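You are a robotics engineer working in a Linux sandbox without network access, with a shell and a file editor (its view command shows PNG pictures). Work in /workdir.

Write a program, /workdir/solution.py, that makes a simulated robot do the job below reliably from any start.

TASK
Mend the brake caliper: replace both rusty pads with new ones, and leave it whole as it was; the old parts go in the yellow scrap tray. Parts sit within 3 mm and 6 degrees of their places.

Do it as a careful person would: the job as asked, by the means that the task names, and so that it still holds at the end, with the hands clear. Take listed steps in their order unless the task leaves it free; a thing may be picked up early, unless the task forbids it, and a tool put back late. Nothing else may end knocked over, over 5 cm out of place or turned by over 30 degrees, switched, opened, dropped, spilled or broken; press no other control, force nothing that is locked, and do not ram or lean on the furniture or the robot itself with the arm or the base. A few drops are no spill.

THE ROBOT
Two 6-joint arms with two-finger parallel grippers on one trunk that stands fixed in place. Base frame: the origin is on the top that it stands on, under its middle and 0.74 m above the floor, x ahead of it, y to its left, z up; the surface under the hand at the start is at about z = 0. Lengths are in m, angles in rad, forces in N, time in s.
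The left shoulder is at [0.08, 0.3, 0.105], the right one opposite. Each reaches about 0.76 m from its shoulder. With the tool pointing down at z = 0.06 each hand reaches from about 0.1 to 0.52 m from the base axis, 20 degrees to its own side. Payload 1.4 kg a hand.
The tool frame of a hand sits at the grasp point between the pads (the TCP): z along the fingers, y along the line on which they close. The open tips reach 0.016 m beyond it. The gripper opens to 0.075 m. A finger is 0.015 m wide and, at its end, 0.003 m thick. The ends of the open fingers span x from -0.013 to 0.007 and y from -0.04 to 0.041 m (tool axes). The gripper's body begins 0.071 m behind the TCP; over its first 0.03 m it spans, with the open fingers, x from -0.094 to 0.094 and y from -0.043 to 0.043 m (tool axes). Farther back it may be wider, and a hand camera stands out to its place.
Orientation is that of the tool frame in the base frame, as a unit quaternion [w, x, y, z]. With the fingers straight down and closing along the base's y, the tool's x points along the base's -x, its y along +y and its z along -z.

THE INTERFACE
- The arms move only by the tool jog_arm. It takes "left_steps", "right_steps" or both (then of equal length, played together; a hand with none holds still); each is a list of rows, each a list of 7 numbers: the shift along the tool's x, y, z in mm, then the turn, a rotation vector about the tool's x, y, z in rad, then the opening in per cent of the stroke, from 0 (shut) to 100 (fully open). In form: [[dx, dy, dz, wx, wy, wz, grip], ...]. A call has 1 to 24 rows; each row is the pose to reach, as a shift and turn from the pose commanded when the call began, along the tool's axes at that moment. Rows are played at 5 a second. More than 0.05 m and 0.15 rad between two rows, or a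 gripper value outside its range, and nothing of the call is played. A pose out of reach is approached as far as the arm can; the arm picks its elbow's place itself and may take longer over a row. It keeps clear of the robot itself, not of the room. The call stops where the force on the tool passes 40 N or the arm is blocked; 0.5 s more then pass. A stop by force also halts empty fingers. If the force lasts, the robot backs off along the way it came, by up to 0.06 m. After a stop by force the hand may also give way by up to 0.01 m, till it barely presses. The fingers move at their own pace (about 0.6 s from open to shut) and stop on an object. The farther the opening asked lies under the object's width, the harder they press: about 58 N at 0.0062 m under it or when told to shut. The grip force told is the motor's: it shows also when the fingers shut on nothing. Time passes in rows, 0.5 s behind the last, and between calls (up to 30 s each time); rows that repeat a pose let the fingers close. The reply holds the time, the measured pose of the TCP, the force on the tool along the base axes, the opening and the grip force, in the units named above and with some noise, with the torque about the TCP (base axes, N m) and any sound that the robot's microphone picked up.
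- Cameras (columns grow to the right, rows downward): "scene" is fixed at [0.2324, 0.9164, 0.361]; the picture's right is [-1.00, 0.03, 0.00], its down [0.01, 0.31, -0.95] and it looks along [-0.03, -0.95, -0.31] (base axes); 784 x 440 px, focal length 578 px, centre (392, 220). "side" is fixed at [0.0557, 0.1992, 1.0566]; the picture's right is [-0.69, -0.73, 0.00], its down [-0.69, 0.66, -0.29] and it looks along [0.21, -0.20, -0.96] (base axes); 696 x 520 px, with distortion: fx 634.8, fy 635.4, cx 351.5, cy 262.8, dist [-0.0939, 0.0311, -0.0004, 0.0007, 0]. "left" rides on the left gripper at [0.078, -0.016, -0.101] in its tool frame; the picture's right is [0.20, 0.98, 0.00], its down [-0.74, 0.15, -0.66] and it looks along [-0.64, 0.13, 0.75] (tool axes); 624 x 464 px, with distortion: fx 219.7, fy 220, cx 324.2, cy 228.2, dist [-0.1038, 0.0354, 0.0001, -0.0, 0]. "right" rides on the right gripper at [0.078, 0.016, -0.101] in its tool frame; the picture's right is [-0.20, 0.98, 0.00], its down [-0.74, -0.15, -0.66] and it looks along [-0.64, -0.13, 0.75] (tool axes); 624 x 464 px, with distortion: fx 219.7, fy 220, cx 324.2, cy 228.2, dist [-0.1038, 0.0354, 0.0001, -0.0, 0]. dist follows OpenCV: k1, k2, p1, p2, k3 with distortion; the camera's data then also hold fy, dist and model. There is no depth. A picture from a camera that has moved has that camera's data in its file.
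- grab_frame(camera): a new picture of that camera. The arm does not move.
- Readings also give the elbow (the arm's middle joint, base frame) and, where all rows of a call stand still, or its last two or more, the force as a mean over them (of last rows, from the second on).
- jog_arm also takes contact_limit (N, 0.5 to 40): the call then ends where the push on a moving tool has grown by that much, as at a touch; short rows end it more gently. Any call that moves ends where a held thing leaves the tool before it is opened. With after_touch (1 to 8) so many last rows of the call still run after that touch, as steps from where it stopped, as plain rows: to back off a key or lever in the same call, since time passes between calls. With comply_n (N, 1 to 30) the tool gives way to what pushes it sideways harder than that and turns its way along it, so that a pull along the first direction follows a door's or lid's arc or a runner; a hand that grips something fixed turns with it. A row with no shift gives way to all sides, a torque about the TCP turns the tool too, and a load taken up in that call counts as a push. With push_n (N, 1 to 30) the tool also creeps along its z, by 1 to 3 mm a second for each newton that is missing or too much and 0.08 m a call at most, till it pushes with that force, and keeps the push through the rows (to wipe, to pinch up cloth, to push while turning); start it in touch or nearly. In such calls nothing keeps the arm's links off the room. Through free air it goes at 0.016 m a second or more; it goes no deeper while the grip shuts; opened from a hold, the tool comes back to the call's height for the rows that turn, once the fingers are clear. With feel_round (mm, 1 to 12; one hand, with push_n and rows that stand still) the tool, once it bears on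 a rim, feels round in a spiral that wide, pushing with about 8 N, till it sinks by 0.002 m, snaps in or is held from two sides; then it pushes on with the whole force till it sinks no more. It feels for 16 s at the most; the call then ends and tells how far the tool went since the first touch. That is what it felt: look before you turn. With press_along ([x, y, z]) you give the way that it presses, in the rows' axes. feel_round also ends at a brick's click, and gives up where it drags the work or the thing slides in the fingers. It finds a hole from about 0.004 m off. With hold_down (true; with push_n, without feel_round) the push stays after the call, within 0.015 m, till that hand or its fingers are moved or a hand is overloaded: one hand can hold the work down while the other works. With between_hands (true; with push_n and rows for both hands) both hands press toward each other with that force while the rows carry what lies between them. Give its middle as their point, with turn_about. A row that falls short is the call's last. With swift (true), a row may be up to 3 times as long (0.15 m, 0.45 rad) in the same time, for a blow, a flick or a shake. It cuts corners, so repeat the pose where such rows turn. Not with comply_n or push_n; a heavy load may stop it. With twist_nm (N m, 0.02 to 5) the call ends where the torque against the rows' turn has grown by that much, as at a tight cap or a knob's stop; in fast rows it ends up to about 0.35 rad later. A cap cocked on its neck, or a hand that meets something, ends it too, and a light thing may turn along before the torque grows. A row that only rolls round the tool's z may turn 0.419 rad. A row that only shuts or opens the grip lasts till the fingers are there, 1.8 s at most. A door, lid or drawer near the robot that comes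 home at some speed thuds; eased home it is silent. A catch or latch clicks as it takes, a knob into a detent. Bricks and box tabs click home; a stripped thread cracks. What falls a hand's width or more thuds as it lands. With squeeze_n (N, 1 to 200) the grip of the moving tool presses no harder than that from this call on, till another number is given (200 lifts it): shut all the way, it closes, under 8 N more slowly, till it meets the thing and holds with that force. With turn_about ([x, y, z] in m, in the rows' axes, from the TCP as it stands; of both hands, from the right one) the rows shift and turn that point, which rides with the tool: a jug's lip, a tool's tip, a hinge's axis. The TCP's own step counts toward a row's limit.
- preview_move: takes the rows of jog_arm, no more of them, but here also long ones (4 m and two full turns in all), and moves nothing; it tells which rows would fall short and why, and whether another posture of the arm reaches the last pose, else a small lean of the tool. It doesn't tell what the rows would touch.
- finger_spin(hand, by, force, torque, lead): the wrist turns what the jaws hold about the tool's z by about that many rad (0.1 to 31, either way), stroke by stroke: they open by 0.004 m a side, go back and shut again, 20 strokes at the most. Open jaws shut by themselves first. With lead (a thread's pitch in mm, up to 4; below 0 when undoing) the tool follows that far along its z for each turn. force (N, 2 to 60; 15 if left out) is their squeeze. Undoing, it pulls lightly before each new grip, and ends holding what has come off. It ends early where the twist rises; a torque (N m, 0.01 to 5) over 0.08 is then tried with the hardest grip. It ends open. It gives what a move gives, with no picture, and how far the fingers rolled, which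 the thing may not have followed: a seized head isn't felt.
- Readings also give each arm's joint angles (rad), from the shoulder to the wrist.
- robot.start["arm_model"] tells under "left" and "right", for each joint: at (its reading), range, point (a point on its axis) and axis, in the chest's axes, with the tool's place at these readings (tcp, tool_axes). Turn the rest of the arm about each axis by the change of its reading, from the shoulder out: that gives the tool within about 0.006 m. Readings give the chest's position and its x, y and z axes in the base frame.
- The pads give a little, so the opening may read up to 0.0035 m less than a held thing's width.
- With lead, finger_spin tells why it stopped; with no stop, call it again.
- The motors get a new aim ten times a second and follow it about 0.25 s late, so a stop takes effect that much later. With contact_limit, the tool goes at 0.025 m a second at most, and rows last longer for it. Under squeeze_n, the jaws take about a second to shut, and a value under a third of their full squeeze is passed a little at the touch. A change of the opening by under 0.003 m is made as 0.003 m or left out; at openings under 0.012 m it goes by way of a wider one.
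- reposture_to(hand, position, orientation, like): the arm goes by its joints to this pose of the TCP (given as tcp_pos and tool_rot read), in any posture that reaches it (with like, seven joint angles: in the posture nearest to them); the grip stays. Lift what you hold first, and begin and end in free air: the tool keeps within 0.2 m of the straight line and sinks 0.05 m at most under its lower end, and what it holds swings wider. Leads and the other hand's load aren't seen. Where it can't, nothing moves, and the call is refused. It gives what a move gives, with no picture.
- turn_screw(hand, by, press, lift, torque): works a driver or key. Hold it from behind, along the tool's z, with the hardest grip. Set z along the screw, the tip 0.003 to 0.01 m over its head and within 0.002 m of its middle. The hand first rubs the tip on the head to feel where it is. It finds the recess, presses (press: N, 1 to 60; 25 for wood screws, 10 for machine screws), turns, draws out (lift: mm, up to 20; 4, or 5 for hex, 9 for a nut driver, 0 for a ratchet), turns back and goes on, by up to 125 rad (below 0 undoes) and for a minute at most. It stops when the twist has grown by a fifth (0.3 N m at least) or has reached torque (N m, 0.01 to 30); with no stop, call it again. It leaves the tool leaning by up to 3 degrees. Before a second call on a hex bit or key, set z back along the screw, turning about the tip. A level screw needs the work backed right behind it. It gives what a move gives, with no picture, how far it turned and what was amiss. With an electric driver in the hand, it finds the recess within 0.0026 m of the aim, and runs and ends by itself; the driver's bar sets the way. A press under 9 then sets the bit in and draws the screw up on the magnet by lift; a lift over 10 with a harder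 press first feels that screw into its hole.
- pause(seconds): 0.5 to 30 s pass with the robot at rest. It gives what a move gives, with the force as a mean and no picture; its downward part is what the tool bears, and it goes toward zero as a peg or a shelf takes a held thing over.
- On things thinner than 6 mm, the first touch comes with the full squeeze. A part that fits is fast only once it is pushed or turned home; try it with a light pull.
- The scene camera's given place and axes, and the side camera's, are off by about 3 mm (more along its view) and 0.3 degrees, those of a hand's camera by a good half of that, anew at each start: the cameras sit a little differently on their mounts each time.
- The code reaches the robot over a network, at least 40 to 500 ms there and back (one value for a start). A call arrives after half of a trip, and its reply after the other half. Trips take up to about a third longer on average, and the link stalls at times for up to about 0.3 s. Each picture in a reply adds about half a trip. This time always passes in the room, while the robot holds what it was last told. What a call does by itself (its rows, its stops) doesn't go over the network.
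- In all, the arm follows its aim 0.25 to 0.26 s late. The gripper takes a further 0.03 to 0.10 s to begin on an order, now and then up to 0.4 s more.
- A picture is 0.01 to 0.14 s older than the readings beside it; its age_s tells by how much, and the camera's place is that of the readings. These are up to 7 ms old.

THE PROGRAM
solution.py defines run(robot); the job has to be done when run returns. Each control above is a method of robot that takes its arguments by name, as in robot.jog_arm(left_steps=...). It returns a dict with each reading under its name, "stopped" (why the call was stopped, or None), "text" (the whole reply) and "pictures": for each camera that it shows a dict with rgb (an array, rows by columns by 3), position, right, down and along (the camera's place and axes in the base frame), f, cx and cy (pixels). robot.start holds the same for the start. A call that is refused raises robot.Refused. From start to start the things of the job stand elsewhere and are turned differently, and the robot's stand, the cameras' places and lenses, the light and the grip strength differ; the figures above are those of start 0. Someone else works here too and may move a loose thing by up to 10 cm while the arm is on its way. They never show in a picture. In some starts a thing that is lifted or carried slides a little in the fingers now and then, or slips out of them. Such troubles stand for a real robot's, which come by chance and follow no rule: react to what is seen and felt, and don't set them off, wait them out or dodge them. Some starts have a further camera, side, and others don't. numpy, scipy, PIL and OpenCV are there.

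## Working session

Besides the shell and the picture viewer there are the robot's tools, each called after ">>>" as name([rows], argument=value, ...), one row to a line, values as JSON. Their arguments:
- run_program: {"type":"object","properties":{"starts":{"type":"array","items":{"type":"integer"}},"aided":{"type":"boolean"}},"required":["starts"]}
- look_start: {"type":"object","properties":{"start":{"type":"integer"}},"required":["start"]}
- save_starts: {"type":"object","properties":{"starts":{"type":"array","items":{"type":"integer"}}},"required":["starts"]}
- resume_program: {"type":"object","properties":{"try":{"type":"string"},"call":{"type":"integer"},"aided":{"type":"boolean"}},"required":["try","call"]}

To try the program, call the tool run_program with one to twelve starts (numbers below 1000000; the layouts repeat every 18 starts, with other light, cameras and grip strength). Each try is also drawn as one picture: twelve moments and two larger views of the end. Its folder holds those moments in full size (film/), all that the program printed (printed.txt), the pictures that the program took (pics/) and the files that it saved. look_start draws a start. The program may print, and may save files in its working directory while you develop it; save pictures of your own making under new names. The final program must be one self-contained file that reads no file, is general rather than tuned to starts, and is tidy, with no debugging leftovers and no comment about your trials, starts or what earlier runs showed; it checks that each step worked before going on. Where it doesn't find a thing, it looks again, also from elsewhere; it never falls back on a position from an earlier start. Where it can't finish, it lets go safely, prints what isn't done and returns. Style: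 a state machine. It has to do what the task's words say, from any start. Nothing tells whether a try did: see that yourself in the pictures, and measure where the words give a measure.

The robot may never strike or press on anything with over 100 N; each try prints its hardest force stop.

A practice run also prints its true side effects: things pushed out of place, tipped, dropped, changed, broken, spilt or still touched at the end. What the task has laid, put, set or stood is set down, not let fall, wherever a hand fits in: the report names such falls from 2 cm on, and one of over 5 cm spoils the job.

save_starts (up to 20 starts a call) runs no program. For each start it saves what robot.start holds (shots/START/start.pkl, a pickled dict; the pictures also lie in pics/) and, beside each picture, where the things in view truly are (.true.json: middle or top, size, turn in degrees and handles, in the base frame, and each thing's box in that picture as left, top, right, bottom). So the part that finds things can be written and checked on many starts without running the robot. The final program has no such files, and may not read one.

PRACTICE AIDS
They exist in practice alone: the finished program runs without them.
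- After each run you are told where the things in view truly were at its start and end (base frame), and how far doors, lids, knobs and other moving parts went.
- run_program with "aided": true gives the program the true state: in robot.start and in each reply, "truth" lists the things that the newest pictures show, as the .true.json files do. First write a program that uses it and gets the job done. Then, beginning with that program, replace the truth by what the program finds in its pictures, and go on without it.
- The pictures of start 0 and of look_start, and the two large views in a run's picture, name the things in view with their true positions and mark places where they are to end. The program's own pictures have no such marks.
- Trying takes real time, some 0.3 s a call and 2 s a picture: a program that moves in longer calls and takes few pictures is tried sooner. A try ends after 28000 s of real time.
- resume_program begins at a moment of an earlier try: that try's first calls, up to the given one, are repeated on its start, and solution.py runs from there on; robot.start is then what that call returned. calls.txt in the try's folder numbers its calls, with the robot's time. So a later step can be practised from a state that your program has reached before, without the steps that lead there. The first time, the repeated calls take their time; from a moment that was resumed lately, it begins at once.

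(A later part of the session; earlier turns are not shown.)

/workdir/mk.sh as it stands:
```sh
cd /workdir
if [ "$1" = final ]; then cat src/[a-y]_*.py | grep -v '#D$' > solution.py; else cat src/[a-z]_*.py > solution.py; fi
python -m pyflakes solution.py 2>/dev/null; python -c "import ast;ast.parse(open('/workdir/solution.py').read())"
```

```bash
cd /workdir && cat src/e_world* src/z_debug*
```

```text
# ------------------------------------------------------------------------- the bench

# How far a thing may be from where it is expected: x, y, z in mm and turns in degrees, along its own axes.
ON_TABLE = (15, 15, .2, .15, .15, 10)
STANDING = (12, 12, .3, .3, 3, 10)
LYING = (15, 15, 3, 4, 4, 12)
LEANING = (10, 10, 4, 5, 5, 8)
IN_SLOT = (1, 1, .4, .5, 2, 1.5)
ON_PADS = (2, 3, 2, 5, 4, 4)
IN_LUG = (4, .4, .4, .01, 2, 1.5)
IN_FINGERS = (1.5, .4, 2, 1, 4, 1)
SLIDING = (.25, .2, 3, .5, 1, .5)
SWINGING = (4, .5, 6, 2, 10, 2)
DRIFT = (.3, .3, .3, .3, .3, .3)
# The ways in which a held thing may have slid: sideways, down, and swinging by degrees.
SLIDES = np.array(list(itertools.product(range(-3, 4), range(-4, 12), range(-8, 9))))
SLIDE_POSES = np.array([at(x=x, z=z, pitch=swing) for x, z, swing in SLIDES])
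EASY = 25
CLEARLY = .12    # by how much a fit has to be better to count against the expected one
# The ways in which each body can rest on the table: its pose, the turns to try, and its slack.
PAD_RESTS = [(np.eye(4), range(0, 360, 15), STANDING), (at(pitch=-90), range(0, 360, 15), LYING),
             (at(z=15, pitch=90), range(0, 360, 15), LYING)]
RESTS = {CALIPER: [(np.eye(4), range(-20, 21, 10), ON_TABLE)], TRAY: [(np.eye(4), range(-90, 90, 10), ON_TABLE)],
         HOLDER: [(np.eye(4), range(0, 360, 10), ON_TABLE)], OLD_PAD: PAD_RESTS, NEW_PAD: PAD_RESTS,
         SPRING: [(np.eye(4), range(0, 180, 10), ON_TABLE)], PIN: [(at(z=6.5, pitch=3), range(0, 360, 10), LYING)]}
# Balls that outline the hand and one finger, in the tool frame: x, y, z, radius.
PALM_BALLS = np.array([(85, 0, -108, 26), (45, 0, -118, 18), (-44, 0, -120, 36), (-44, 0, -170, 55)]
                      + [(x, y, -92, 22) for x in (-75, -40, -5) for y in (-25, 25)], float)
FINGER_BALLS = np.array([(3, 2, 14, 2), (-4, 2, 14, 2), (3, 2, 5, 3), (-11, 2, 5, 3), (1, 3, -5, 4), (-19, 2, -5, 4),
                         (-1, 5, -20, 7), (-16, 4, -20, 7), (-31, 3, -20, 6), (-4, 9, -42, 11), (-27, 7, -42, 11),
                         (-49, 4, -42, 9), (-5, 12, -62, 13), (-75, 4, -64, 10)], float)
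MOTOR_RADIUS = 48
# The robot's own mast and shoulders: x, y and z ranges.
ROBOT_BOXES = np.array([[(-60, 50), (-50, 50), (0, 60)], [(-90, 25), (-25, 25), (0, 600)]]
                       + [[(0, 120), (y - 45, y + 45), (0, 160)] for y in (-300, 300)]
                       + [[(15, 105), (y - 105, y + 105), (0, 6)] for y in (-300, 300)], float)

Guess = namedtuple('Guess', 'place slack parent local pivot', defaults=[np.eye(4)])


class Thing:
    """A body on the bench. It rides with its parent, which is another thing, an arm or nothing."""

    def __init__(self, belief, name, body, material, place='lost', slack=ON_TABLE, parent=None, local=np.eye(4)):
        self.belief, self.name, self.body, self.material = belief, name, body, material
        self.boxes = np.array([np.c_[corners.min(0), corners.max(0)] for corners, _ in body.parts])
        if body is PIN:    # hands come from above, so the room under a pin is of no use
            self.boxes[:, 2, 0] = -90
        self.place, self.left_at = place, None    # left_at: where it last left a hand
        self.is_now(place, slack, parent, local)

    @property
    def pose(self):
        return self.local if self.parent is None else self.parent.pose @ self.local

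    @property
    def known(self):
        return self.place != 'lost' and (not isinstance(self.parent, Thing) or self.parent.known)

    def is_now(self, place, slack, parent, local, pivot=np.eye(4)):
        """Note where the thing has got to, and how far it may be off there about a frame of its own."""
        if self.place == 'held':
            self.left_at = apply(self.pose, self.body.middle)[:2]
        self.place, self.slack, self.parent, self.local, self.pivot = place, in_radians(slack), parent, local, pivot
        self.doubt()

    def lose(self):
        self.is_now('lost', ON_TABLE, None, self.pose)

    def doubt(self):
        self.belief.loosen(self, 0, self.slack)

    def correct(self, change):
        self.local = self.local @ self.pivot @ nudged(np.eye(4), change) @ inverse(self.pivot)


def centred(body, rest):
    """A resting pose, shifted so that the body's middle is over the origin."""
    return at(*-apply(rest, body.middle)[:2]) @ rest


def box_distance(boxes, points):
    """Distance from each point to the nearest of the boxes."""
    beyond = np.maximum(np.maximum(boxes[:, :, 0] - points[:, None], points[:, None] - boxes[:, :, 1]), 0)
    return np.linalg.norm(beyond, axis=2).min(1)


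class Bench:
    """What is known of the things, and the ways of looking at them."""

    def __init__(self, belief):
        self.belief, self.things = belief, []

    def add(self, *description):
        self.things.append(Thing(self.belief, *description))
        return self.things[-1]

    def scene(self, arm, without=()):
        to_camera = inverse(arm.camera)
        return arm.own_parts() + [(thing.body, to_camera @ thing.pose) for thing in self.things
                                  if thing not in without and thing.known]

    def clearance(self, points, thing):
        """Distance from each point to the robot or to anything known other than this thing."""
        gaps = box_distance(ROBOT_BOXES, points)
        for other in self.things:
            if other is not thing and other.known:
                local = apply(inverse(other.pose), points)
                near = np.linalg.norm(local - other.body.middle, axis=1) < other.body.radius + 70
                gaps[near] = np.minimum(gaps[near], box_distance(other.boxes, local[near]))
        return gaps

    def gaps(self, thing, grip, tools):
        """The least gap round the hand at each of these poses; it counts for more the nearer it is to the tips."""
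        def room(centres):
            return np.minimum(self.clearance(centres.reshape(-1, 3), thing).reshape(centres.shape[:2]), centres[..., 2])

        fingers = FINGER_BALLS + (0, grip.opening / 2, 0, 0)
        balls = np.vstack([PALM_BALLS, fingers, fingers * (1, -1, 1, 1)])
        hand = room(np.einsum('nij,bj->nbi', tools[:, :3, :3], balls[:, :3]) + tools[:, None, :3, 3]) - balls[:, 3]
        motors = room(grip.arm.wrist_motors(tools)) - MOTOR_RADIUS
        return np.hstack([hand * np.maximum(120 / (35 - balls[:, 2]), 1), motors]).min(1)

    def ease(self, thing, grip, frames, wanted=True):
        """How freely a grip takes the thing at each of these poses, up to EASY; below 0 it cannot.

        It is the least of the joints' margins in degrees and of the gaps round the hand in millimetres.
        """
        tools = frames @ grip.pose
        carried = tools.copy()
        carried[:, 2, 3] = CARRY
        margins = [grip.arm.margin(tools), grip.arm.margin(at(z=70) @ tools), grip.arm.margin(carried) + 30]
        ease = np.min(margins, axis=0).clip(max=EASY) * wanted
        ease[ease > 0] = np.minimum(ease[ease > 0], self.gaps(thing, grip, tools[ease > 0]))
        return ease

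    def free_spots(self, thing, radius, farthest):
        """Poses on the table, upright or lying as now, that leave a thing this much room, and the room to spare."""
        rests = [centred(thing.body, rest) for k, (rest, _, _) in enumerate(RESTS[thing.body])
                 if k == 0 or rest[2, :3] @ thing.pose[2, :3] > .7]
        pitch = 10 + 5 * len(rests) ** 2
        places = np.array([(x, y, 15.) for x in np.arange(110, farthest, pitch) for y in np.arange(-260, 261, pitch)])
        room = self.clearance(places, thing) - radius
        turns = np.array([at(yaw=yaw) @ rest for rest in rests for yaw in range(0, 360, 15)])
        spots = np.vstack([pose(place=(x, y, 0)) @ turns for x, y, _ in places[room > 0]])
        return spots, np.repeat(room[room > 0] + 2, len(turns))

    @staticmethod
    def lies_in(thing, tray):
        corners = apply(inverse(tray.pose) @ thing.pose, thing.body.corners)
        return tray.known and (np.abs(corners.mean(0) - tray.body.middle) < (62, 82, 30)).all()

    def outline(self, arm, thing):
        """The shape to look for, with the pads that stand in it if it is the holder, and the rest of the scene."""
        contents = [part for part in self.things if part.parent is thing and part.place == 'holder']
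        parts = [piece for part in contents for piece in placed(part.body.parts, part.local)]
        return Body(thing.body.parts + parts, 3) if parts else thing.body, self.scene(arm, [thing] + contents)

    def expectation(self, arm, thing, body):
        """How uncertain a thing's pose is in the camera's frame, and the gain for what is learnt about it."""
        centre, dependence, link = apply(thing.pose, body.middle), {}, thing
        while isinstance(link, Thing):
            dependence[link], link = levers(link.pose @ link.pivot, centre), link.parent
        if link is not arm:
            dependence[arm.lasting] = dependence[arm.play] = -arm.jacobian(arm.joints + arm.offsets, centre)
        to_camera = np.kron(np.eye(2), arm.camera[:3, :3].T)
        return self.belief.predict({subject: to_camera @ matrix for subject, matrix in dependence.items()})

    def measure(self, arm, view, thing, starts=()):
        """Fit a thing to the view, from where it is expected or from other starts."""
        body, others = self.outline(arm, thing)
        covariance, gain = self.expectation(arm, thing, body)
        expected = inverse(arm.camera) @ thing.pose
        reaches = (10, 7, 5, 3, 2, 2) if thing.parent is None else (6, 4, 3, 2, 2)
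        result = max((fit(view, body, start, others, expected, covariance, reaches) for start in starts or [expected]),
                     key=lambda found: found.quality * found.count ** .5)
        self.last = (expected, result, others)  #D
        return result, body, covariance, gain

    def sight(self, arm, view, thing, good=.4, starts=()):
        """Measure a thing and, if the fit is good, learn from it."""
        self.belief.loosen(thing, 1, np.minimum(thing.slack / 4, in_radians(DRIFT)))
        result, body, covariance, gain = self.measure(arm, view, thing, starts)
        note(self, arm, view, thing, *self.last, good)  #D
        if result.quality < good:
            return False
        for _ in range(3):
            self.belief.correct(gain @ centred_offset(body, result.pose, inverse(arm.camera) @ thing.pose))
        self.belief.sharpen(covariance, gain, result.information / 2)
        return True

    def note_slide(self, arm, view, thing):
        """Shift a held thing to where its edges show clearly sharper than where it is expected."""
        to_camera, slid = inverse(arm.camera) @ thing.pose, thing.pivot @ SLIDE_POSES @ inverse(thing.pivot)
        scores = sharpness(view, thing.body, to_camera, self.scene(arm, [thing]), to_camera @ slid)
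        best = (scores - .002 * np.linalg.norm(SLIDES * (3, 1, 1), axis=1)).argmax()
        if scores[best] > 1.1 * scores[np.abs(SLIDES).max(1) <= 1].max():
            log('SLID', SLIDES[best], scores[best] / scores[np.abs(SLIDES).max(1) <= 1].max())  #D
            thing.local = thing.local @ slid[best]
            self.belief.loosen(thing, 1, thing.slack / 2)

    def follow(self, arm, view, thing):
        """Sight a held thing, which may have slid a little between the fingers, or else have swung far."""
        if thing.body is not PIN:
            self.note_slide(arm, view, thing)
        self.belief.loosen(thing, 1, in_radians(SLIDING))
        quality = self.measure(arm, view, thing)[0].quality
        if quality < .65:
            covariance, pivot = self.belief.covariance.copy(), inverse(arm.camera) @ thing.pose @ thing.pivot
            starts = [pivot @ at(z=z, pitch=swing) @ inverse(thing.pivot) for swing in (0, -14, 14) for z in (0, 4, 8)]
            self.belief.loosen(thing, 1, in_radians(SWINGING))
            if self.sight(arm, view, thing, max(.4, quality + CLEARLY), starts):
                return True
            self.belief.covariance = covariance
        return self.sight(arm, view, thing, .3)

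    def track(self, arm, view, thing, good=.45):
        """Sight a thing; if it fits only so-so where it is expected, search its neighbourhood for a better fit."""
        quality = self.measure(arm, view, thing)[0].quality
        if quality < good + .2:
            covariance = self.belief.covariance.copy()
            self.belief.loosen(arm.play, 1, arm.play.spreads)
            if thing.body is not CALIPER:
                thing.doubt()
            if self.sight(arm, view, thing, max(good, quality + CLEARLY), self.neighbours(arm, view, thing)):
                return True
            self.belief.covariance = covariance
        return self.sight(arm, view, thing, good)

    def take_bearings(self, arm, view, landmarks):
        """Track those of the big things that are near and well in sight."""
        for thing in sorted(landmarks, key=lambda landmark: distance(landmark.pose, arm.pose)):
            edges = visible_edges(view, thing.body, inverse(arm.camera) @ thing.pose, self.scene(arm, [thing]))
            if thing.known and distance(thing.pose, arm.pose) < 330 and edges and len(edges[0]) > 200:
                self.track(arm, view, thing, .55)

    def neighbours(self, arm, view, thing):
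        """The expected pose of a thing in the view, and those near it that match the colours best."""
        body, others = self.outline(arm, thing)
        span = np.clip(2.5 * np.sqrt(np.linalg.eigvalsh(self.expectation(arm, thing, body)[0][:3, :3])[-1]), 20, 70)
        to_camera, centre = inverse(arm.camera), at(*apply(thing.pose, body.middle))
        guesses = [to_camera @ centre @ at(z=z * span, yaw=yaw) @ inverse(centre) @ thing.pose
                   for yaw in (-7, 0, 7) for z in (-.25, 0, .25)]
        found = search(view, body, guesses, grid(span, span / 10) @ to_camera[:3, :3].T, others)
        return [to_camera @ thing.pose] + [start for _, start in found[:4]]

    def hot_spots(self, arm, view, thing, near, count):
        """Places on the table, rather near than far, where the view shows most of a thing's colour."""
        pitch, size = 4, thing.body.radius
        x, y = np.meshgrid(np.arange(60, 540, pitch), np.arange(-480, 540, pitch))
        points = apply(inverse(arm.camera), np.c_[x.ravel(), y.ravel(), np.full(x.size, thing.body.middle[2])])
        pixels = view.project(points)
        heat = np.zeros(len(points), np.float32)
        seen = np.flatnonzero(view.shows(pixels) & (points[:, 2] > 30))
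        heat[seen] = view.classes[pixels[seen, 1].astype(int), pixels[seen, 0].astype(int), thing.material]
        hot = np.flatnonzero(heat > .3)
        hidden = cast(self.scene(arm, [thing]), points[hot] / points[hot, 2:])[1]
        heat[hot[(hidden == thing.material) | (hidden == HAND)]] = 0
        heat = cv2.GaussianBlur(np.where(heat > .3, heat, 0).reshape(x.shape), (0, 0), size / pitch / 4)
        heat = np.where(heat > .1, heat, 0) / (1 + (np.hypot(x - near[0], y - near[1]) / 200) ** 2)
        spots = []
        while len(spots) < count and heat.max() > 0:
            best = heat.argmax()
            spots.append((x.flat[best], y.flat[best]))
            heat[np.hypot(x - x.flat[best], y - y.flat[best]) < .8 * size] = 0
        return spots

    def discover(self, arm, view, thing, near):
        """Guesses at where a thing rests on the table or leans on something, from the colours in the view."""
        to_camera, (whole, others) = inverse(arm.camera), self.outline(arm, thing)
        reach = min(.8 * thing.body.radius, 60)
        shifts = grid(reach, reach / 10) @ to_camera[:3, :3].T
        spots, found = self.hot_spots(arm, view, thing, near, 4), []
        for (x, y), (rest, yaws, slack) in itertools.product(spots, RESTS[thing.body]):
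            rest = centred(thing.body, rest)
            guesses = [to_camera @ at(x, y, yaw=yaw) @ rest for yaw in yaws]
            found += [(score, Guess('table', slack, None, arm.camera @ frame, inverse(rest)))
                      for score, frame in search(view, whole, guesses, shifts, others)[:2]]
        found = [(score, guess) for score, guess in sorted(found, key=lambda entry: -entry[0])
                 if self.clearance(apply(guess.local, [thing.body.middle]) + (0, 0, 5), thing)[0] > 3]
        log('discover', thing.name, [(round(float(s), 2), g[3][:3, 3].round(), round(yaw_of(g[3] @ g[4]))) for s, g in found[:3]])  #D
        guesses = [guess for score, guess in found[:5] if score > .45]
        if thing.body in (OLD_PAD, NEW_PAD, SPRING):
            fall = Fall(view, arm.camera, whole, others)
            rests = [centred(whole, rest) for rest, _, _ in RESTS[whole]]
            guesses += [Guess('fallen', LEANING, None, frame, inverse(frame) @ at(*apply(frame, whole.middle)))
                        for places in [[near]] + [fall.in_line(spot) for spot in spots[:2]]
                        for frame in fall.poses(places, rests)[:6]]
        return guesses

    def identify(self, arm, view, thing, guesses):
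        """Take up the guess whose edges and colours fit the view best, if they fit well; firm rests count more."""
        merits = []
        for guess in guesses:
            thing.is_now(*guess)
            result, body, _, _ = self.measure(arm, view, thing)
            pattern = template(view, body, result.pose, self.outline(arm, thing)[1], rim=False)
            colours = view.likeness(*pattern) if pattern else 0
            firm = thing.slack[2] < 3
            edges = result.quality * min(result.count / (90 if firm else 140), 1) * thing.known
            log(f'   guess {guess[0]} {guess[1] is LEANING} q{result.quality:.2f} n{result.count} l{colours:.2f}', apply(arm.camera @ result.pose, body.middle).round(), (arm.camera @ result.pose)[2, :3])  #D
            merits.append((edges > .55 and colours > .4) * edges * colours ** .5 * (1 if firm else .9))
        if max(merits, default=0) > 0:
            thing.is_now(*guesses[np.argmax(merits)])
            if self.sight(arm, view, thing):
                return True
        thing.lose()
        return False

    def is_bare(self, arm, view, centre, radius):
        """Whether the table shows empty round a point, as far as it is in sight."""
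        shifts = grid(radius, 4)
        points = apply(inverse(arm.camera), shifts[np.linalg.norm(shifts, axis=1) <= radius] + [*centre[:2], 0])
        free = points[view.shows(view.project(points)) & (cast(self.scene(arm), points / points[:, 2:])[2] < 0)]
        log('bare', len(free) / len(points), view.likeness(free, np.full(len(free), TABLE)) if len(free) else 0)  #D
        return len(free) > .15 * len(points) and view.likeness(free, np.full(len(free), TABLE)) > .7




import pickle, time
np.set_printoptions(precision=2, suppress=True, linewidth=200)
OUT = open('out.txt', 'w'); NOTES = []; VIEWS = []; T0 = time.process_time()
def log(*a): print(*[round(float(x), 2) if isinstance(x, (float, np.floating)) else x for x in a], file=OUT, flush=True)
def show(e): return '[' + ' '.join(f'{x:.1f}' for x in np.r_[e[:3], np.degrees(e[3:])]) + ']'
_look = Arm.look
def look(self):
    v = _look(self); v.number = len(VIEWS); VIEWS.append(dict(side=self.side, camera=self.camera, width=self.width, mount=self.mount, tint=self.tint.copy())); return v
Arm.look = look
BODIES = dict(CALIPER=CALIPER, HOLDER=HOLDER, TRAY=TRAY, OLD_PAD=OLD_PAD, NEW_PAD=NEW_PAD, PIN=PIN, SPRING=SPRING, F0=FINGERS[-1], F1=FINGERS[1], PALM=PALM)
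def bname(b): return next((k for k, v in BODIES.items() if v is b), None)
def note(bench, arm, view, thing, expected, result, others, good):
    e = offset(arm.camera @ result.pose, arm.camera @ expected)
    t = template(view, thing.body, result.pose, others, False)
    like = view.likeness(*t) if t else -1
    log(f'  #{view.number} n{len(NOTES)} {thing.name} q{result.quality:.2f} n{result.count} l{like:.2f}', show(e), '' if result.quality >= good else 'BAD')
    NOTES.append(dict(view=view.number, name=thing.name, place=thing.place, body=bname(thing.body), pose=result.pose, expected=expected, q=result.quality, others=[(bname(b), T) for b, T in others], camera=arm.camera, d=arm.offsets.copy()))
LAST = {}
_read = Arm.read
def read(self, reply):
    _read(self, reply); LAST['r'] = reply
    if ' (row ' in reply.get('text', ''): log('TEXT', next(l for l in reply['text'].split('\n') if ' (row ' in l)[:260])
    if 'truth' in reply and 'c' not in LAST:
        c = [t for t in things_of(reply) if t['name'] == 'pad spring']
        if c: LAST['c'] = np.array([*c[0]['centre'][:2], 0]) * 1000
Arm.read = read
def things_of(r):
    t = r.get('truth', []); return t['things'] if isinstance(t, dict) else t
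def true_things(job, name):
    return [((np.array(t['centre']) * 1000 - LAST.get('c', 0)).round().astype(int).tolist(), t['yaw'], t['tilt']) for t in things_of(LAST['r']) if t['name'] == name]
def true_pin(job, side):
    return [(-c[0] - 8, c[1] - 24 * side, c[2], y + 90, t - 90) for c, y, t in true_things(job, 'pad pin') if abs(c[1] - 24 * side) < 24]
TRUE_NAMES = {'pin': 'pad pin', 'spring': 'pad spring', 'old pad': 'rusty pad', 'new pad': 'new blue pad', 'tray': 'yellow scrap tray', 'holder': 'pad holder', 'caliper': 'x'}
def save(end=True):
    if end: log('cpu', time.process_time() - T0, 'clock', LAST['r'].get('clock'))
    pickle.dump((VIEWS, NOTES), open('log.pkl', 'wb'))
```

```bash
cd /workdir && sed -n 1,330p src/f_job.py
```

```text
# --------------------------------------------------------------------------- the job

TILT = 30                         # of the left hand at the caliper
TOUCH = (-2, 0, 10)               # where the fingers take a thing, in the tool frame
STARTED = 17                      # how far a pin is drawn till the fingers fit between its head and the lug
LOOSE = 53                        # how far a pin is drawn till it slides freely
PARKED = 70.5                     # how far a pin is drawn to clear the pads and still hang in its lug
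BACKS = 8                         # by how much the fingers' backs stand wider apart than their pads
HARDEST = 24                      # newtons on a pin
FOOTPRINT = 42                    # radius of the bare table that a part is set down on
FAIR = 6                          # the ease that is good enough
PATIENCE = 36                     # grasps and troubles before the job is given up

Grip = namedtuple('Grip', 'arm pose opening width squeeze')


def head_grip(arm, tilt):
    """The fingers on the sides of a pin's head."""
    return Grip(arm, tool_at((1.2 + .15 * tilt, 0, 0), 0, tilt, (-1.5, 0, 8)), 30, 13.5, 200)


def pry_grip(arm, tilt):
    """The shut fingers beside the shaft of a seated pin, where its head meets the lug."""
    return Grip(arm, tool_at((17.7, 0, 0), -90, tilt, (7.3, 0, 9)), 0, 0, 200)


def bar_grip(arm, heading, tilt):
    """The fingers on the ends of the spring's bar, as deep as the table allows."""
    return Grip(arm, tool_at((0, 0, 12.5), heading, tilt, (-1, 0, 7.5)), 64, 50, 20)


def tab_grip(arm, end, heading, tilt):
    """The fingers on the edges of the spring's bar, where one end of it stands out over the wings."""
    return Grip(arm, tool_at((21 * end, 0, 12.5), heading, tilt, (-1, 0, 7.5)), 28, 14, 20)


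def plate_grip(arm, heading, tilt=TILT):
    """The fingers on both faces of a pad's back plate, under its notch."""
    return Grip(arm, tool_at((2.5, 0, 58), heading, tilt, TOUCH), 24, 5, 200)


def side_grip(arm, heading, tilt):
    """The fingers on both sides of a pad: on the plate if they come from its back, else on the lining."""
    from_back = (heading == 0) == (tilt > 0)
    return Grip(arm, tool_at((3 if from_back else 14, 0, 32), heading, tilt, TOUCH), STROKE, 64, 200)


def end_grip(arm, from_back, heading):
    """The fingers square to a pad, on the top and the foot of its plate or of its lining."""
    face = at(3, 0, 31.5, pitch=-90) if from_back else at(14, 0, 21, pitch=90)
    return Grip(arm, face @ tool_at((0, 0, 0), heading, 0, TOUCH), STROKE, 63 if from_back else 42, 200)


def takes(grip, frames):
    """Whether a grip is meant for a part in these poses: the wide ones are for lying pads, the others for the rest."""
    return (grip.opening == STROKE) == ((frames[..., 2, 2] < .7) & (abs(frames[..., 2, 0]) > .7))


def pin_in_lug(side, drawn):
    """The pose of a pin that is drawn so far, drooping once it is out of the far lug, and the point it hangs by."""
    lug = at(x=27 + max(drawn, 0))
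    return PIN_SEATS[side] @ at(x=-drawn) @ lug @ at(pitch=-3 * (drawn > 50)) @ inverse(lug), lug


class Job:
    """The state machine. Each state does one step, checks it, and returns the next state."""

    def __init__(self, robot):
        belief = Belief()
        self.left, self.right = self.arms = [Arm(robot, side, belief) for side in ('left', 'right')]
        self.bench = Bench(belief)
        add = self.bench.add
        self.caliper = caliper = add('caliper', CALIPER, RED)
        self.tray, self.holder = add('tray', TRAY, YELLOW), add('holder', HOLDER, DARK)
        self.spring = add('spring', SPRING, STEEL, 'seated', IN_SLOT, caliper, SPRING_SEAT)
        self.pins = {side: add('pin', PIN, YELLOW, 'seated', IN_LUG, caliper, PIN_SEATS[side]) for side in SIGNS}
        self.old_pads = {side: add('old pad', OLD_PAD, RUST, 'seated', IN_SLOT, caliper, PAD_SEATS[side])
                         for side in SIGNS}
        self.new_pads = {side: add('new pad', NEW_PAD, BLUE, 'holder', IN_SLOT, self.holder, HOLDER_SEATS[side])
                         for side in SIGNS}
        self.part = self.side = self.goal = None    # the part at hand, its side of the caliper, where it is to go
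        self.grip = self.spots = None               # how it is held, and where it may be set down on its way
        self.tried = []                             # the grips tried since the last one that held
        self.patience, self.setbacks = PATIENCE, 0  # what is left of it, and the troubles since the last grasp

    # ---- looking

    def make_way(self, arm):
        """Take the other arm out of this one's way."""
        other = self.right if arm is self.left else self.left
        if distance(other.pose, other.away) > 50:
            other.travel(other.away)

    def headroom(self, arm):
        return CARRY if arm.load and self.part is not self.spring else CRUISE

    def go(self, arm, goal):
        self.make_way(arm)
        arm.travel(goal, self.headroom(arm))

    def reaches(self, arm, goal):
        self.make_way(arm)
        return arm.reaches(goal, self.headroom(arm))

    def seats(self, thing):
        """The places made for a thing, to which it may have gone back."""
        if thing.body is PIN:
            return [('ajar', IN_LUG, self.caliper, *pin_in_lug(self.side, drawn)) for drawn in range(0, 81, 4)]
        if thing.body is SPRING:
            askew = [at(0, s * y, 12 + roll / 7, roll=s * roll) @ at(z=-12)
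                     for s in SIGNS for y in (4, 8) for roll in (1, 10, 18)]
            return [('ajar', ON_PADS, self.caliper, SPRING_SEAT @ lie, at(z=12)) for lie in [np.eye(4)] + askew]
        if thing is not self.part:
            return []
        seats = [('seated', IN_SLOT, self.caliper, PAD_SEATS[self.side])]
        return seats + [('holder', IN_SLOT, self.holder, HOLDER_SEATS[self.side])] * (thing.body is NEW_PAD)

    def look_at(self, place, size, turn=0, arm=None):
        """Look at a place from an arm's side, or turned from it, and take bearings from the big things in sight."""
        arm = arm or (self.left if place[1] > -40 or self.left.load else self.right)
        heading = np.degrees(np.arctan2(*(place - arm.pivots[0, :2])[::-1])) + turn
        lowest = CARRY if arm.load else 0
        tools = [at(*place, yaw=heading) @ tool_at((10 - 3 * tilt - size / 4, 0, max(z, lowest)), 0, tilt)
                 for tilt, z in ((20, 190), (8, CRUISE), (35, 190))]
        tool = max(tools, key=lambda tool: min(arm.margin(tool), FAIR))
        if self.reaches(arm, tool):
            self.go(arm, tool)
        view = arm.look()
        self.bench.take_bearings(arm, view, (self.caliper, self.tray, self.holder))
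        return arm, view

    def find(self, thing, near):
        """Look for a thing from three sides and then all over the table, with a closer look at what may be it."""
        near = np.array(near, float)
        others = sorted(np.mgrid[190:331:140, -340:461:160].reshape(2, -1).T, key=lambda p: np.hypot(*(near - p)))
        turns = np.roll((0, -45, 45), len(self.tried))
        for place, turn in [(near, turn) for turn in turns] + [(place, 0) for place in others]:
            for _ in range(2):
                arm, view = self.look_at(place, thing.body.radius, turn)
                guesses = self.bench.discover(arm, view, thing, near)
                if self.bench.identify(arm, view, thing, self.seats(thing) + guesses):
                    return
                likely = apply(guesses[0].local, thing.body.middle)[:2] if guesses else place
                if np.hypot(*(likely - place)) < 20:
                    break
                place = likely
        thing.is_now('lost', ON_TABLE, None, at(*near))
        self.patience -= 3
        raise Trouble(f'the {thing.name} is not to be found')

    def locate(self, thing, near):
        """Find a big thing, and get a full view of it."""
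        self.find(thing, near)
        if np.hypot(*(thing.pose[:2, 3] - near)) > 60:
            self.look_at(thing.pose[:2, 3], thing.body.radius)

    def see(self, arm, thing, good=.4):
        """Look at a thing afresh, and at what it rests in; what is not there any more counts as lost."""
        view, base = arm.look(), thing.parent or thing
        if base is not self.caliper:
            self.bench.take_bearings(arm, view, [self.caliper])
        if not self.bench.track(arm, view, base):
            missing = base
        elif thing is not base and not self.bench.sight(arm, view, thing, good):
            missing = thing
        else:
            return
        if missing is not self.caliper:
            missing.lose()
        raise Trouble(f'the {missing.name} is not where it was')

    def see_held(self, target=None):
        """Look at how the part sits in the fingers, and at where it is to go."""
        arm = self.grip.arm
        view = arm.look()
        if not self.bench.follow(arm, view, self.part):
            raise Trouble(f'the {self.part.name} is not in the fingers as it was')
        log('    in hand', show(offset(inverse(self.part.pivot) @ self.grip.pose @ self.part.local @ self.part.pivot, np.eye(4))), round(arm.width, 1))  #D
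        if target and not self.bench.track(arm, view, target):
            if target is not self.caliper:
                target.lose()
            raise Trouble(f'the {target.name} is not where it was')
        return view

    # ---- planning

    def misses(self, grip):
        return sum(other.arm is grip.arm and np.allclose(other.pose, grip.pose) for other in self.tried)

    def first_to_reach(self, grips, frames):
        """The first of the grips that can easily hold the part at all of these poses, or else the last."""
        return next((grip for grip in grips[:-1] if grip.arm.margin(np.array(frames) @ grip.pose).min() > FAIR
                     and self.misses(grip) < 2 and self.reaches(grip.arm, frames[-1] @ grip.pose)), grips[-1])

    def beside_pin(self):
        """How the hand stands beside the pin at hand, to pry it or to look at it."""
        stroke = [self.caliper.pose @ PIN_SEATS[self.side] @ at(x=-x) for x in (0, LOOSE / 2)]
        return self.first_to_reach([pry_grip(self.left, tilt) for tilt in (10, 20, 30)], stroke)

    def grips(self):
        """The grips with which the part at hand can be put in its place, the usual one first, and all its grips."""
        if self.part.body is PIN:
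            stroke = [self.caliper.pose @ PIN_SEATS[self.side] @ end for end in (at(), at(x=-PARKED - 12, pitch=-6))]
            return [self.first_to_reach([head_grip(self.left, tilt) for tilt in (30, 22, 15, 8)], stroke)], []
        if self.part.body is SPRING:
            way_in = [self.caliper.pose @ SPRING_SEAT @ at(z=z) for z in (60, 0)]
            every = [bar_grip(*how) for how in itertools.product(self.arms, (-90, 90), (-20, 10, 25, 40))]
            every += [tab_grip(*how) for how in itertools.product(self.arms, SIGNS, (0, 180), (-35, 15, 30, 45))]
            return [self.first_to_reach([bar_grip(self.left, -90, tilt) for tilt in (15, 22, 30)], way_in)], every
        every = [plate_grip(*how) for how in itertools.product(self.arms, (-90, 90), range(0, 41, 10))]
        every += [side_grip(*how) for how in itertools.product(self.arms, (0, 180), (-80, -55, -45, 45, 60, 100))]
        every += [end_grip(*how) for how in itertools.product(self.arms, (True, False), (-90, 90))]
        final = [plate_grip(self.left, 90 * self.side)]
        return final + [grip for grip in every if grip.arm is self.left and self.part.body is OLD_PAD], every

    def plan_stopover(self, now, final, every):
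        """The best of the grips now for putting the part where a final grip can take it, and the spots for that.

        Where no grip leads there easily, those spots count too, for less, from which further grips do.
        """
        part, ease = self.part, self.bench.ease
        spots, room = self.bench.free_spots(part, FOOTPRINT, self.caliper.pose[0, 3] + 40)

        def narrowed(grip, worth):
            return np.minimum(worth, ease(part, grip, spots, worth > 0))

        worth = narrowed(final[0], room * takes(final[0], spots))
        for stopovers in range(3):
            if stopovers:
                onward = [np.minimum(room, .7 * narrowed(other, worth).max()) * takes(other, spots) for other in every]
                worth = np.max([worth] + [narrowed(*pair) for pair in zip(every, onward)], axis=0)
            plans = [(grip, first, narrowed(grip, worth)) for grip, first in now]
            grip, first, best = max(plans, key=lambda plan: min(plan[1], plan[2].max()) + .01 * plan[2].max())
            if min(first, best.max()) > min(FAIR, .9 * max(first for _, first in now)):
                break
        score = (12 * np.log(best.clip(.1, 2.5 * FAIR)) + 4 * (best > FAIR + 1) + .1 * room.clip(max=40)
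                 - .02 * np.linalg.norm(spots[:, :3, 3] - part.pose[:3, 3], axis=1))
        log('stopover', grip.arm.side, first, best.max(), stopovers, best[score.argmax()], room[score.argmax()])  #D
        return grip, [spots[k] for k in np.argsort(-score) if best[k] > max(min(best.max(), FAIR) / 2, 0)]

    # ---- handling

    def grasp(self, grip):
        """Come down on the part, looking on the way, and shut the fingers on it."""
        arm, part = grip.arm, self.part
        heights = (30, 0) if part.parent is self.caliper else (85, 30, 0)
        for loose in (part, part.parent):
            if loose not in (None, self.caliper):
                loose.doubt()
        arm.opening = grip.opening
        self.tried.append(grip)
        self.go(arm, raised(part.pose @ grip.pose, heights[0]))
        for height in heights:
            if height < heights[0]:
                arm.glide(raised(part.pose @ grip.pose, height + 22), raised(part.pose @ grip.pose, height))
            self.see(arm, part, .3)
            arm.settle(raised(part.pose @ grip.pose, height), .7 + height / 15)
        if distance(arm.pose, part.pose @ grip.pose) > 4:
            raise Trouble(f'the hand does not get down to the {part.name}')
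        arm.set_opening(0, squeeze_n=grip.squeeze)
        log('grasp', part.name, arm.width, show(offset(arm.pose, part.pose @ grip.pose)))  #D
        if abs(arm.width - grip.width) > 3 + .06 * grip.width:
            self.let_go(arm, grip.opening)
            raise Trouble(f'the fingers missed the {part.name}')
        plumb = at(*TOUCH, pitch=np.degrees(np.arctan2(-arm.pose[2, 0], -arm.pose[2, 2])))
        part.is_now('held', IN_FINGERS, arm, inverse(grip.pose), grip.pose @ plumb)
        self.grip, self.tried, arm.load = grip, [], arm.width
        self.patience, self.setbacks = self.patience - 1, 0

    def lower(self, goal, beyond, step=9):
        """Lower the part to the goal and beyond, till it bears; returns how far above the goal it stays."""
        arm, part = self.grip.arm, self.part
        height = reached = part.pose[2, 3] - goal[2, 3]
        while height > -beyond and reached - height < 3.5:
            height = max(height - np.clip(height - 3, 2.5, step), -beyond)
            arm.glide(at(z=height) @ goal @ inverse(part.local))
            *aside, reached = part.pose[:3, 3] - goal[:3, 3]
            arm.trim[:2] -= .5 * np.clip(aside, -2, 2)
            log('  lower', round(height), show(offset(part.pose, goal)), arm.reply[arm.side + '_force'])  #D
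        return reached

    @staticmethod
    def let_go(arm, opening):
        """Take the pressure off, open the fingers and go up."""
        arm.load = None
        arm.glide(arm.pose)
        arm.set_opening(opening)
        arm.glide(raised(arm.pose, 35))

    def tool_for(self, frame):
        """The tool pose that brings the held part to a pose in the caliper's frame."""
        return self.caliper.pose @ frame @ inverse(self.part.local)

    def bring_in(self, way_in):
        """Carry the part over the caliper, and look at both at each pose of the way in."""
        arm, first = self.left, self.tool_for(way_in[0])
        if distance(arm.pose, first) > 40:
            self.go(arm, first)
        for frame in way_in:
            if distance(arm.pose, self.tool_for(frame)) > 3:
                arm.glide(self.tool_for(frame))
            self.see_held(self.caliper)
            arm.settle(self.tool_for(frame))

    def drawn(self):
        """How far the pin at hand is out of its seat."""
        return -(inverse(self.caliper.pose @ PIN_SEATS[self.side]) @ self.part.pose)[0, 3]

    def pin_tool(self, drawn):
        return self.tool_for(PIN_SEATS[self.side] @ at(x=-drawn))

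    def slide_pin(self, target, hardest):
        """Slide the held pin along its holes, pressing as hard as that takes; returns whether it clicked home."""
        arm, force, clicked = self.grip.arm, 0., False
        sign = np.sign(target - self.drawn())
        direction = -sign * self.caliper.pose[:3, 0]
        for _ in range(60):
            goal = self.drawn() + sign * min(5, sign * (target - self.drawn()))
            arm.glide(self.pin_tool(goal), force=force * direction)
            lag = sign * (goal - self.drawn())
            log(f'  slide {goal:.0f} F{force:.1f}', show(offset(arm.pose, self.pin_tool(goal))), arm.reply[arm.side + '_force'], arm.heard, true_pin(self, self.side))  #D
            if sign * (target - self.drawn()) < 1 or (force >= hardest and lag > 1) or clicked:
                break
            clicked = bool(arm.heard) and goal < 4
            force = np.clip(force + lag / arm.give(direction), 0, hardest)
        arm.glide(self.pin_tool(self.drawn() - .3 * sign * force))
        return clicked

    def release_pin(self):
        self.part.is_now('ajar', IN_LUG, self.caliper, *pin_in_lug(self.side, self.drawn()))
```

```bash
cd /workdir && sed -n 330,640p src/f_job.py
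```

```text
        self.part.is_now('ajar', IN_LUG, self.caliper, *pin_in_lug(self.side, self.drawn()))
        self.let_go(self.grip.arm, self.grip.opening)

    # ---- states

    def survey(self):
        """Find the cameras' places on the hands, then the caliper, the tray and the holder."""
        for arm in self.arms:
            for heading in (0, 40, -40):
                arm.travel(tool_at((280, 300 * arm.sign, 150), heading, 8))
                if arm.calibrate(arm.look()):
                    break
        self.locate(self.caliper, (290, 100))
        self.locate(self.tray, (260, 300))
        self.look_at(self.caliper.pose[:2, 3], CALIPER.radius, arm=self.right)
        self.locate(self.holder, (250, -170))
        return self.choose

    def steps(self):
        """The steps that count now, in their order: the parts, where they are to go, and the state that puts them."""
        refit = any(pad.place != 'seated' for pad in self.new_pads.values())
        spring = {0: self.spring}
        return ([(self.pins, 'parked', self.draw_pin)] * (refit or self.spring.place != 'seated')
                + [(spring, 'table', self.set_down)] * refit
                + [(self.old_pads, 'tray', self.lay_in_tray), (self.new_pads, 'seated', self.seat_pad),
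                   (spring, 'seated', self.seat_spring), (self.pins, 'seated', self.press_pin)])

    def choose(self):
        """Go on with the first step that is still to do; but repeated trouble in one hold ends that hold."""
        if self.part and self.part.place == 'held' and (self.setbacks >= 2 or self.patience <= 0):
            return self.unload if self.setbacks < 4 else self.put_down_here
        if self.patience <= 0:
            return self.withdraw
        if not self.caliper.known:
            return self.survey
        for parts, self.goal, put in self.steps():
            for self.side, self.part in parts.items():
                if self.part.place == 'held':
                    return put if self.spots is None else self.set_down
                if self.part.place != self.goal:
                    started = self.goal == 'parked' and STARTED < self.drawn() < LOOSE
                    return self.look_for if not self.part.known else self.pry_pin if started else self.take
        return self.withdraw

    def look_for(self):
        """Find the part at hand, or what it stands in. The spring is taken to be as little turned as can be."""
        thing = self.part if self.part.place == 'lost' else self.part.parent
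        before = thing.pose
        self.find(thing, before[:2, 3] if thing.left_at is None else thing.left_at)
        if thing is self.spring and thing.parent is None and before[:2, 0] @ thing.pose[:2, 0] < 0:
            thing.local = thing.local @ at(yaw=180)
        if thing.body is OLD_PAD and self.bench.lies_in(thing, self.tray):
            thing.is_now('tray', LYING, self.tray, inverse(self.tray.pose) @ thing.pose)
        log('found', thing.name, thing.place, show(offset(thing.pose, np.eye(4))), true_things(self, TRUE_NAMES[thing.name]))  #D
        return self.choose

    def take(self):
        """Pick the part up: as it is needed if that can be done, else for a stopover on the table."""
        part, (final, every) = self.part, self.grips()
        in_caliper = part.parent is self.caliper
        rated = [(grip, self.bench.ease(part, grip, part.pose[None], takes(grip, part.pose))[0]
                  / max(self.misses(grip), 1) ** 2) for grip in final + every]
        rated = [(final[0], EASY)] if in_caliper else [entry for entry in rated if entry[1] > 0]
        while rated:
            direct = [entry for entry in rated if entry[1] >= FAIR and any(entry[0] is grip for grip in final)]
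            if direct and self.goal != 'table':
                grip, self.spots = max(direct, key=lambda entry: entry[1])[0], None
            else:
                grip, self.spots = self.plan_stopover(rated, final, every)
            if in_caliper or self.reaches(grip.arm, part.pose @ grip.pose):
                break
            rated = [entry for entry in rated if entry[0] is not grip]
        else:
            part.lose()
            raise Trouble(f'there is no way to take the {part.name}')
        self.grasp(grip)
        if part.body is not PIN:
            height = 76 if in_caliper and part is not self.spring else 28
            grip.arm.glide(*(at(z=height * k / 3) @ grip.arm.pose for k in (1, 2, 3)))
            self.see_held()
        return self.choose

    def draw_pin(self):
        """Draw a tight pin far enough to pry it on, and a loose one to where it is parked."""
        if self.drawn() < LOOSE - 5:
            self.slide_pin(min(STARTED + 15 + self.drawn() / 2, LOOSE - 15), HARDEST)
        else:
            self.slide_pin(PARKED, 4)
        self.release_pin()
        return self.check_parked

    def pry_pin(self):
        """Spread the fingers between lug and head; pulled by the soft arm, the pin would leap out as it comes loose."""
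        def tool(gap, aside):
            return self.caliper.pose @ PIN_SEATS[self.side] @ at(x=-gap / 2) @ grip.pose @ at(x=-aside)

        arm, grip = self.left, self.beside_pin()
        arm.opening = grip.opening
        self.tried.append(grip)
        self.go(arm, raised(tool(self.drawn(), 2.5), 30))
        for height in (30, 0):
            arm.glide(raised(tool(self.drawn(), 2.5), height))
            self.see(arm, self.part, .3)
            arm.settle(raised(tool(self.drawn(), 2.5), height), .7 + height / 15)
        self.patience -= 1
        for gap in np.linspace(self.drawn(), LOOSE + 3, 7):
            arm.opening = gap - BACKS
            arm.glide(tool(gap, -1.5))
            log(f'  pry {gap:.0f} w{arm.width:.1f}', show(offset(arm.pose, tool(gap, 0))), arm.reply['left_force'], arm.reply['left_grip_force'], arm.heard, true_pin(self, self.side))  #D
            self.part.is_now('ajar', IN_LUG, self.caliper, *pin_in_lug(self.side, arm.width + BACKS))
        arm.glide(tool(gap, 2))
        self.let_go(arm, arm.width - 15)
        return self.check_parked

    def check_parked(self):
        """The pin is parked once it is seen to clear the pads and to hang safely in its lug."""
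        self.see(self.left, self.part)
        log('drawn', self.drawn(), true_pin(self, self.side))  #D
        if -3 < self.drawn() - PARKED < 5:
            self.part.place = 'parked'
        return self.choose

    def press_pin(self):
        """Press the pin home; where it jams on the way, draw it back and line it up anew."""
        for _ in range(3):
            self.grip.arm.settle(self.pin_tool(self.drawn()))
            if self.slide_pin(-15, HARDEST) or self.drawn() < 3:
                break
            self.slide_pin(min(self.drawn() + 12, PARKED), HARDEST)
            self.see_held(self.caliper)
        self.release_pin()
        return self.check_home

    def check_home(self):
        """The pin is home once a look from its side shows no gap under its head."""
        arm, pin = self.left, self.part
        self.go(arm, raised(self.caliper.pose @ PIN_SEATS[self.side] @ self.beside_pin().pose, 35))
        view = arm.look()
        self.bench.track(arm, view, self.caliper)
        if not self.bench.identify(arm, view, pin, self.seats(pin)) or self.drawn() > 2:
            raise Trouble('the pin is not home')
        log('released', self.drawn(), true_pin(self, self.side))  #D
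        pin.place = 'seated'
        return self.choose

    def set_down(self):
        """Put the part on the first of its spots that shows bare table."""
        arm, part = self.grip.arm, self.part
        while self.spots:
            spot = self.spots.pop(0)
            under = at(*apply(spot, part.body.middle)[:2], yaw=yaw_of(spot))
            log('spot', under[:2, 3], yaw_of(spot), spot[2, 2])  #D
            if not self.reaches(arm, spot @ inverse(part.local)):
                self.spots = [other for other in self.spots if distance(spot, other) + 2 * angle(spot, other) > 50]
                continue
            self.go(arm, at(z=45) @ spot @ inverse(part.local))
            view = arm.look()
            self.bench.follow(arm, view, part)
            if self.bench.is_bare(arm, view, under[:3, 3], FOOTPRINT):
                arm.settle(at(z=40) @ spot @ inverse(part.local), 1)
                self.lower(spot, 14, 12)
                slack = ON_TABLE if part is self.spring else STANDING if spot[2, 2] > .9 else LYING
                part.is_now('table', slack, None, spot, inverse(spot) @ under)
                self.let_go(arm, self.grip.opening + 2)
                self.see(arm, part)
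                return self.choose
            self.spots = [other for other in self.spots if distance(spot, other) > FOOTPRINT]
        raise Trouble(f'there is no room for the {part.name}')

    def lay_in_tray(self):
        """Put the pad's foot on the tray's floor, leaning far over, so that it lies down as the fingers leave."""
        arm, pad, tray = self.left, self.part, self.tray
        if tray.known:
            self.go(arm, tool_at((*tray.pose[:2, 3] + (10, -20), 185), -60, 15))
            tray.doubt()
            self.see_held(tray)
        else:
            self.find(tray, tray.pose[:2, 3])
        other = self.old_pads[-self.side]
        taken = (inverse(tray.pose) @ other.pose @ at(*pad.body.middle))[1, 3] if other.place == 'tray' else -self.side
        options = []
        for x, y, yaw, way, lean in itertools.product((-20, 0, 20), (30, 45), range(0, 360, 15), SIGNS, (45, 60, 90)):
            foot = at(x, -np.sign(taken) * y, 4, yaw=yaw) @ at(x=-25 * way)
            options.append([foot @ at(pitch=way * degrees) @ at(x=-15 * (way > 0)) for degrees in (lean, 90)])
        options = np.array(options)
        held, frames = self.grip._replace(pose=inverse(pad.local)), tray.pose @ options[:, 0]
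        ease = np.minimum(self.bench.ease(pad, held, frames),
                          self.bench.gaps(pad, held, frames @ held.pose @ at(z=-35)))
        score = ease.clip(max=2 * FAIR) - 6 * options[:, 0, 2, 2] + .1 * abs(options[:, 0, 1, 3])
        for leaning, flat in options[[k for k in np.argsort(-score) if ease[k] > 0]]:
            if self.reaches(arm, tray.pose @ leaning @ inverse(pad.local)):
                break
        else:
            raise Trouble('the hand cannot get into the tray')
        log('tray', ease.max(), leaning[2, 2])  #D
        self.go(arm, at(z=45) @ tray.pose @ leaning @ inverse(pad.local))
        self.see_held(tray)
        arm.glide(at(z=20) @ tray.pose @ leaning @ inverse(pad.local))
        arm.settle(at(z=20) @ tray.pose @ leaning @ inverse(pad.local), 1)
        self.lower(tray.pose @ leaning, 14)
        pad.is_now('released', LYING, tray, flat @ at(z=-8), at(*pad.body.middle, pitch=90))
        arm.load = None
        arm.set_opening(self.grip.opening + 6)
        arm.glide(arm.pose @ at(z=-35), at(z=40) @ arm.pose @ at(z=-35))
        view = arm.look()
        self.bench.track(arm, view, tray)
        log('laid', true_things(self, 'rusty pad'))  #D
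        if self.bench.track(arm, view, pad) and self.bench.lies_in(pad, tray):
            pad.place = 'tray'
        else:
            pad.lose()
        return self.choose

    def seat_pad(self):
        """Bring the pad's foot into the pocket clear of the wall, then along the wall past the disc and down."""
        arm, pad, seat = self.left, self.part, PAD_SEATS[self.side]
        self.bring_in([seat @ at(x=4, z=z) for z in (76, 58, 53)])
        for x, y in ((4, 0), (5, 2.3), (5, -2.3), (4, 4.5), (4, -4.5)):
            arm.settle(self.tool_for(seat @ at(x, y, 53)))
            if self.lower(self.caliper.pose @ seat @ at(x, y, 42), 0, 3) < 2.5:
                arm.glide(self.tool_for(seat @ at(-2.5, y, 42.5)))
                if all(self.lower(self.caliper.pose @ seat @ at(out, y, z), 6 * (z == 0), step) < 3
                       for out, z, step in ((-1.5, 35, 3), (0, 0, 9))):
                    break
            arm.glide(self.tool_for(seat @ at(1, y, 48)), self.tool_for(seat @ at(x, y, 53)))
            log('CAUGHT', x, y)  #D
        else:
            arm.glide(self.tool_for(seat @ at(x=2, z=76)))
            pad.doubt()
            raise Trouble('the new pad does not go in')
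        pad.is_now('released', IN_SLOT, self.caliper, seat)
        self.let_go(arm, 20)
        self.see(arm, pad)
        pad.place = 'seated'
        log('fitted', show(offset(pad.local, seat)), true_things(self, 'new blue pad'))  #D
        return self.choose

    def seat_spring(self):
        arm, spring = self.left, self.spring
        self.bring_in([SPRING_SEAT @ at(z=z) for z in (28, 10)])
        self.lower(self.caliper.pose @ SPRING_SEAT, 6)
        spring.is_now('ajar', ON_PADS, self.caliper, SPRING_SEAT, at(z=12))
        self.let_go(arm, 62)
        self.see(arm, spring)
        self.go(arm, self.caliper.pose @ tool_at((-20, 0, 140), 0, 15))
        self.see(arm, spring)
        error = offset(spring.local, SPRING_SEAT)
        log('spring', show(error), true_things(self, 'pad spring'))  #D
        if np.linalg.norm(error[:3]) > 2.3 or np.degrees(np.linalg.norm(error[3:])) > 4.5:
            raise Trouble('the spring does not lie in the notches')
        spring.place = 'seated'
        return self.choose

    def after(self, trouble):
        """The state that follows a trouble. Past the end of the patience, a few tries are left for letting go."""
        print(f'Trouble: {trouble}.')
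        self.patience, self.setbacks = self.patience - 1, self.setbacks + 1
        return self.regroup if self.patience > -10 else self.report

    def regroup(self):
        """After a trouble: what has left the fingers unseen counts as lost, and the empty hands go up."""
        for arm in self.arms:
            if self.part and (self.part.place == 'released' or self.part.parent is arm and not arm.load):
                self.part.lose()
            if not arm.load and arm.pose[2, 3] < CRUISE:
                arm.glide(raised(arm.pose, 20))
        return self.choose

    def unload(self):
        """Let go safely: leave a pin in its lug, and put anything else on the table."""
        part = self.part
        if part.body is PIN:
            self.release_pin()
            return self.choose
        held = self.grip._replace(pose=inverse(part.local))
        self.spots = self.plan_stopover([(held, EASY)], *self.grips())[1]
        self.spots = self.spots or self.plan_stopover([(held, EASY)], [held], [])[1]
        return self.set_down

    def put_down_here(self):
        """Where no spot will do, lower the part onto whatever is under it."""
        part = self.part
        self.lower(at(z=-apply(part.pose, part.body.corners)[:, 2].min()) @ part.pose, 14, 12)
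        part.lose()
        self.let_go(self.grip.arm, self.grip.opening)
        return self.choose

    def withdraw(self):
        for arm in self.arms:
            self.make_way(arm)
        return self.report

    def report(self):
        undone = [part.name for parts, goal, _ in self.steps()[-4:] for part in parts.values() if part.place != goal]
        print('Not done, as these are not in their places: ' + ', '.join(undone) + '.' if undone else
              'Both pads are replaced, and the caliper is whole again.')


def run(robot):
    job = Job(robot)
    state = job.survey
    while state:
        log('==', state.__name__, job.part and job.part.name, job.side, LAST['r'].get('clock')) if state != job.choose else save(False)  #D
        try:
            state = state()
        except (Trouble, robot.Refused, ValueError) as trouble:
            log('TROUBLE', trouble, true_things(job, TRUE_NAMES[job.part.name]) if job.part else '')  #D
            state = job.after(trouble)
    save()  #D
```

```bash
cd /workdir && sh mk.sh && tail -5 solution.py && cat s.sh o.sh
```

```text
    return [(-c[0] - 8, c[1] - 24 * side, c[2], y + 90, t - 90) for c, y, t in true_things(job, 'pad pin') if abs(c[1] - 24 * side) < 24]
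TRUE_NAMES = {'pin': 'pad pin', 'spring': 'pad spring', 'old pad': 'rusty pad', 'new pad': 'new blue pad', 'tray': 'yellow scrap tray', 'holder': 'pad holder', 'caliper': 'x'}
def save(end=True):
    if end: log('cpu', time.process_time() - T0, 'clock', LAST['r'].get('clock'))
    pickle.dump((VIEWS, NOTES), open('log.pkl', 'wb'))
for d in /workdir/runs/$1*; do echo "=== $d"; grep -E "$2^#####|^found|TROUBLE|TEXT|CAUGHT|RESYNC|^SLID|^cpu|^fitted|^spring" $d/out.txt | uniq | cut -c1-170 | head -${3:-40}; done
cat $(ls -d /workdir/runs/$1* | tail -1)/out.txt
```

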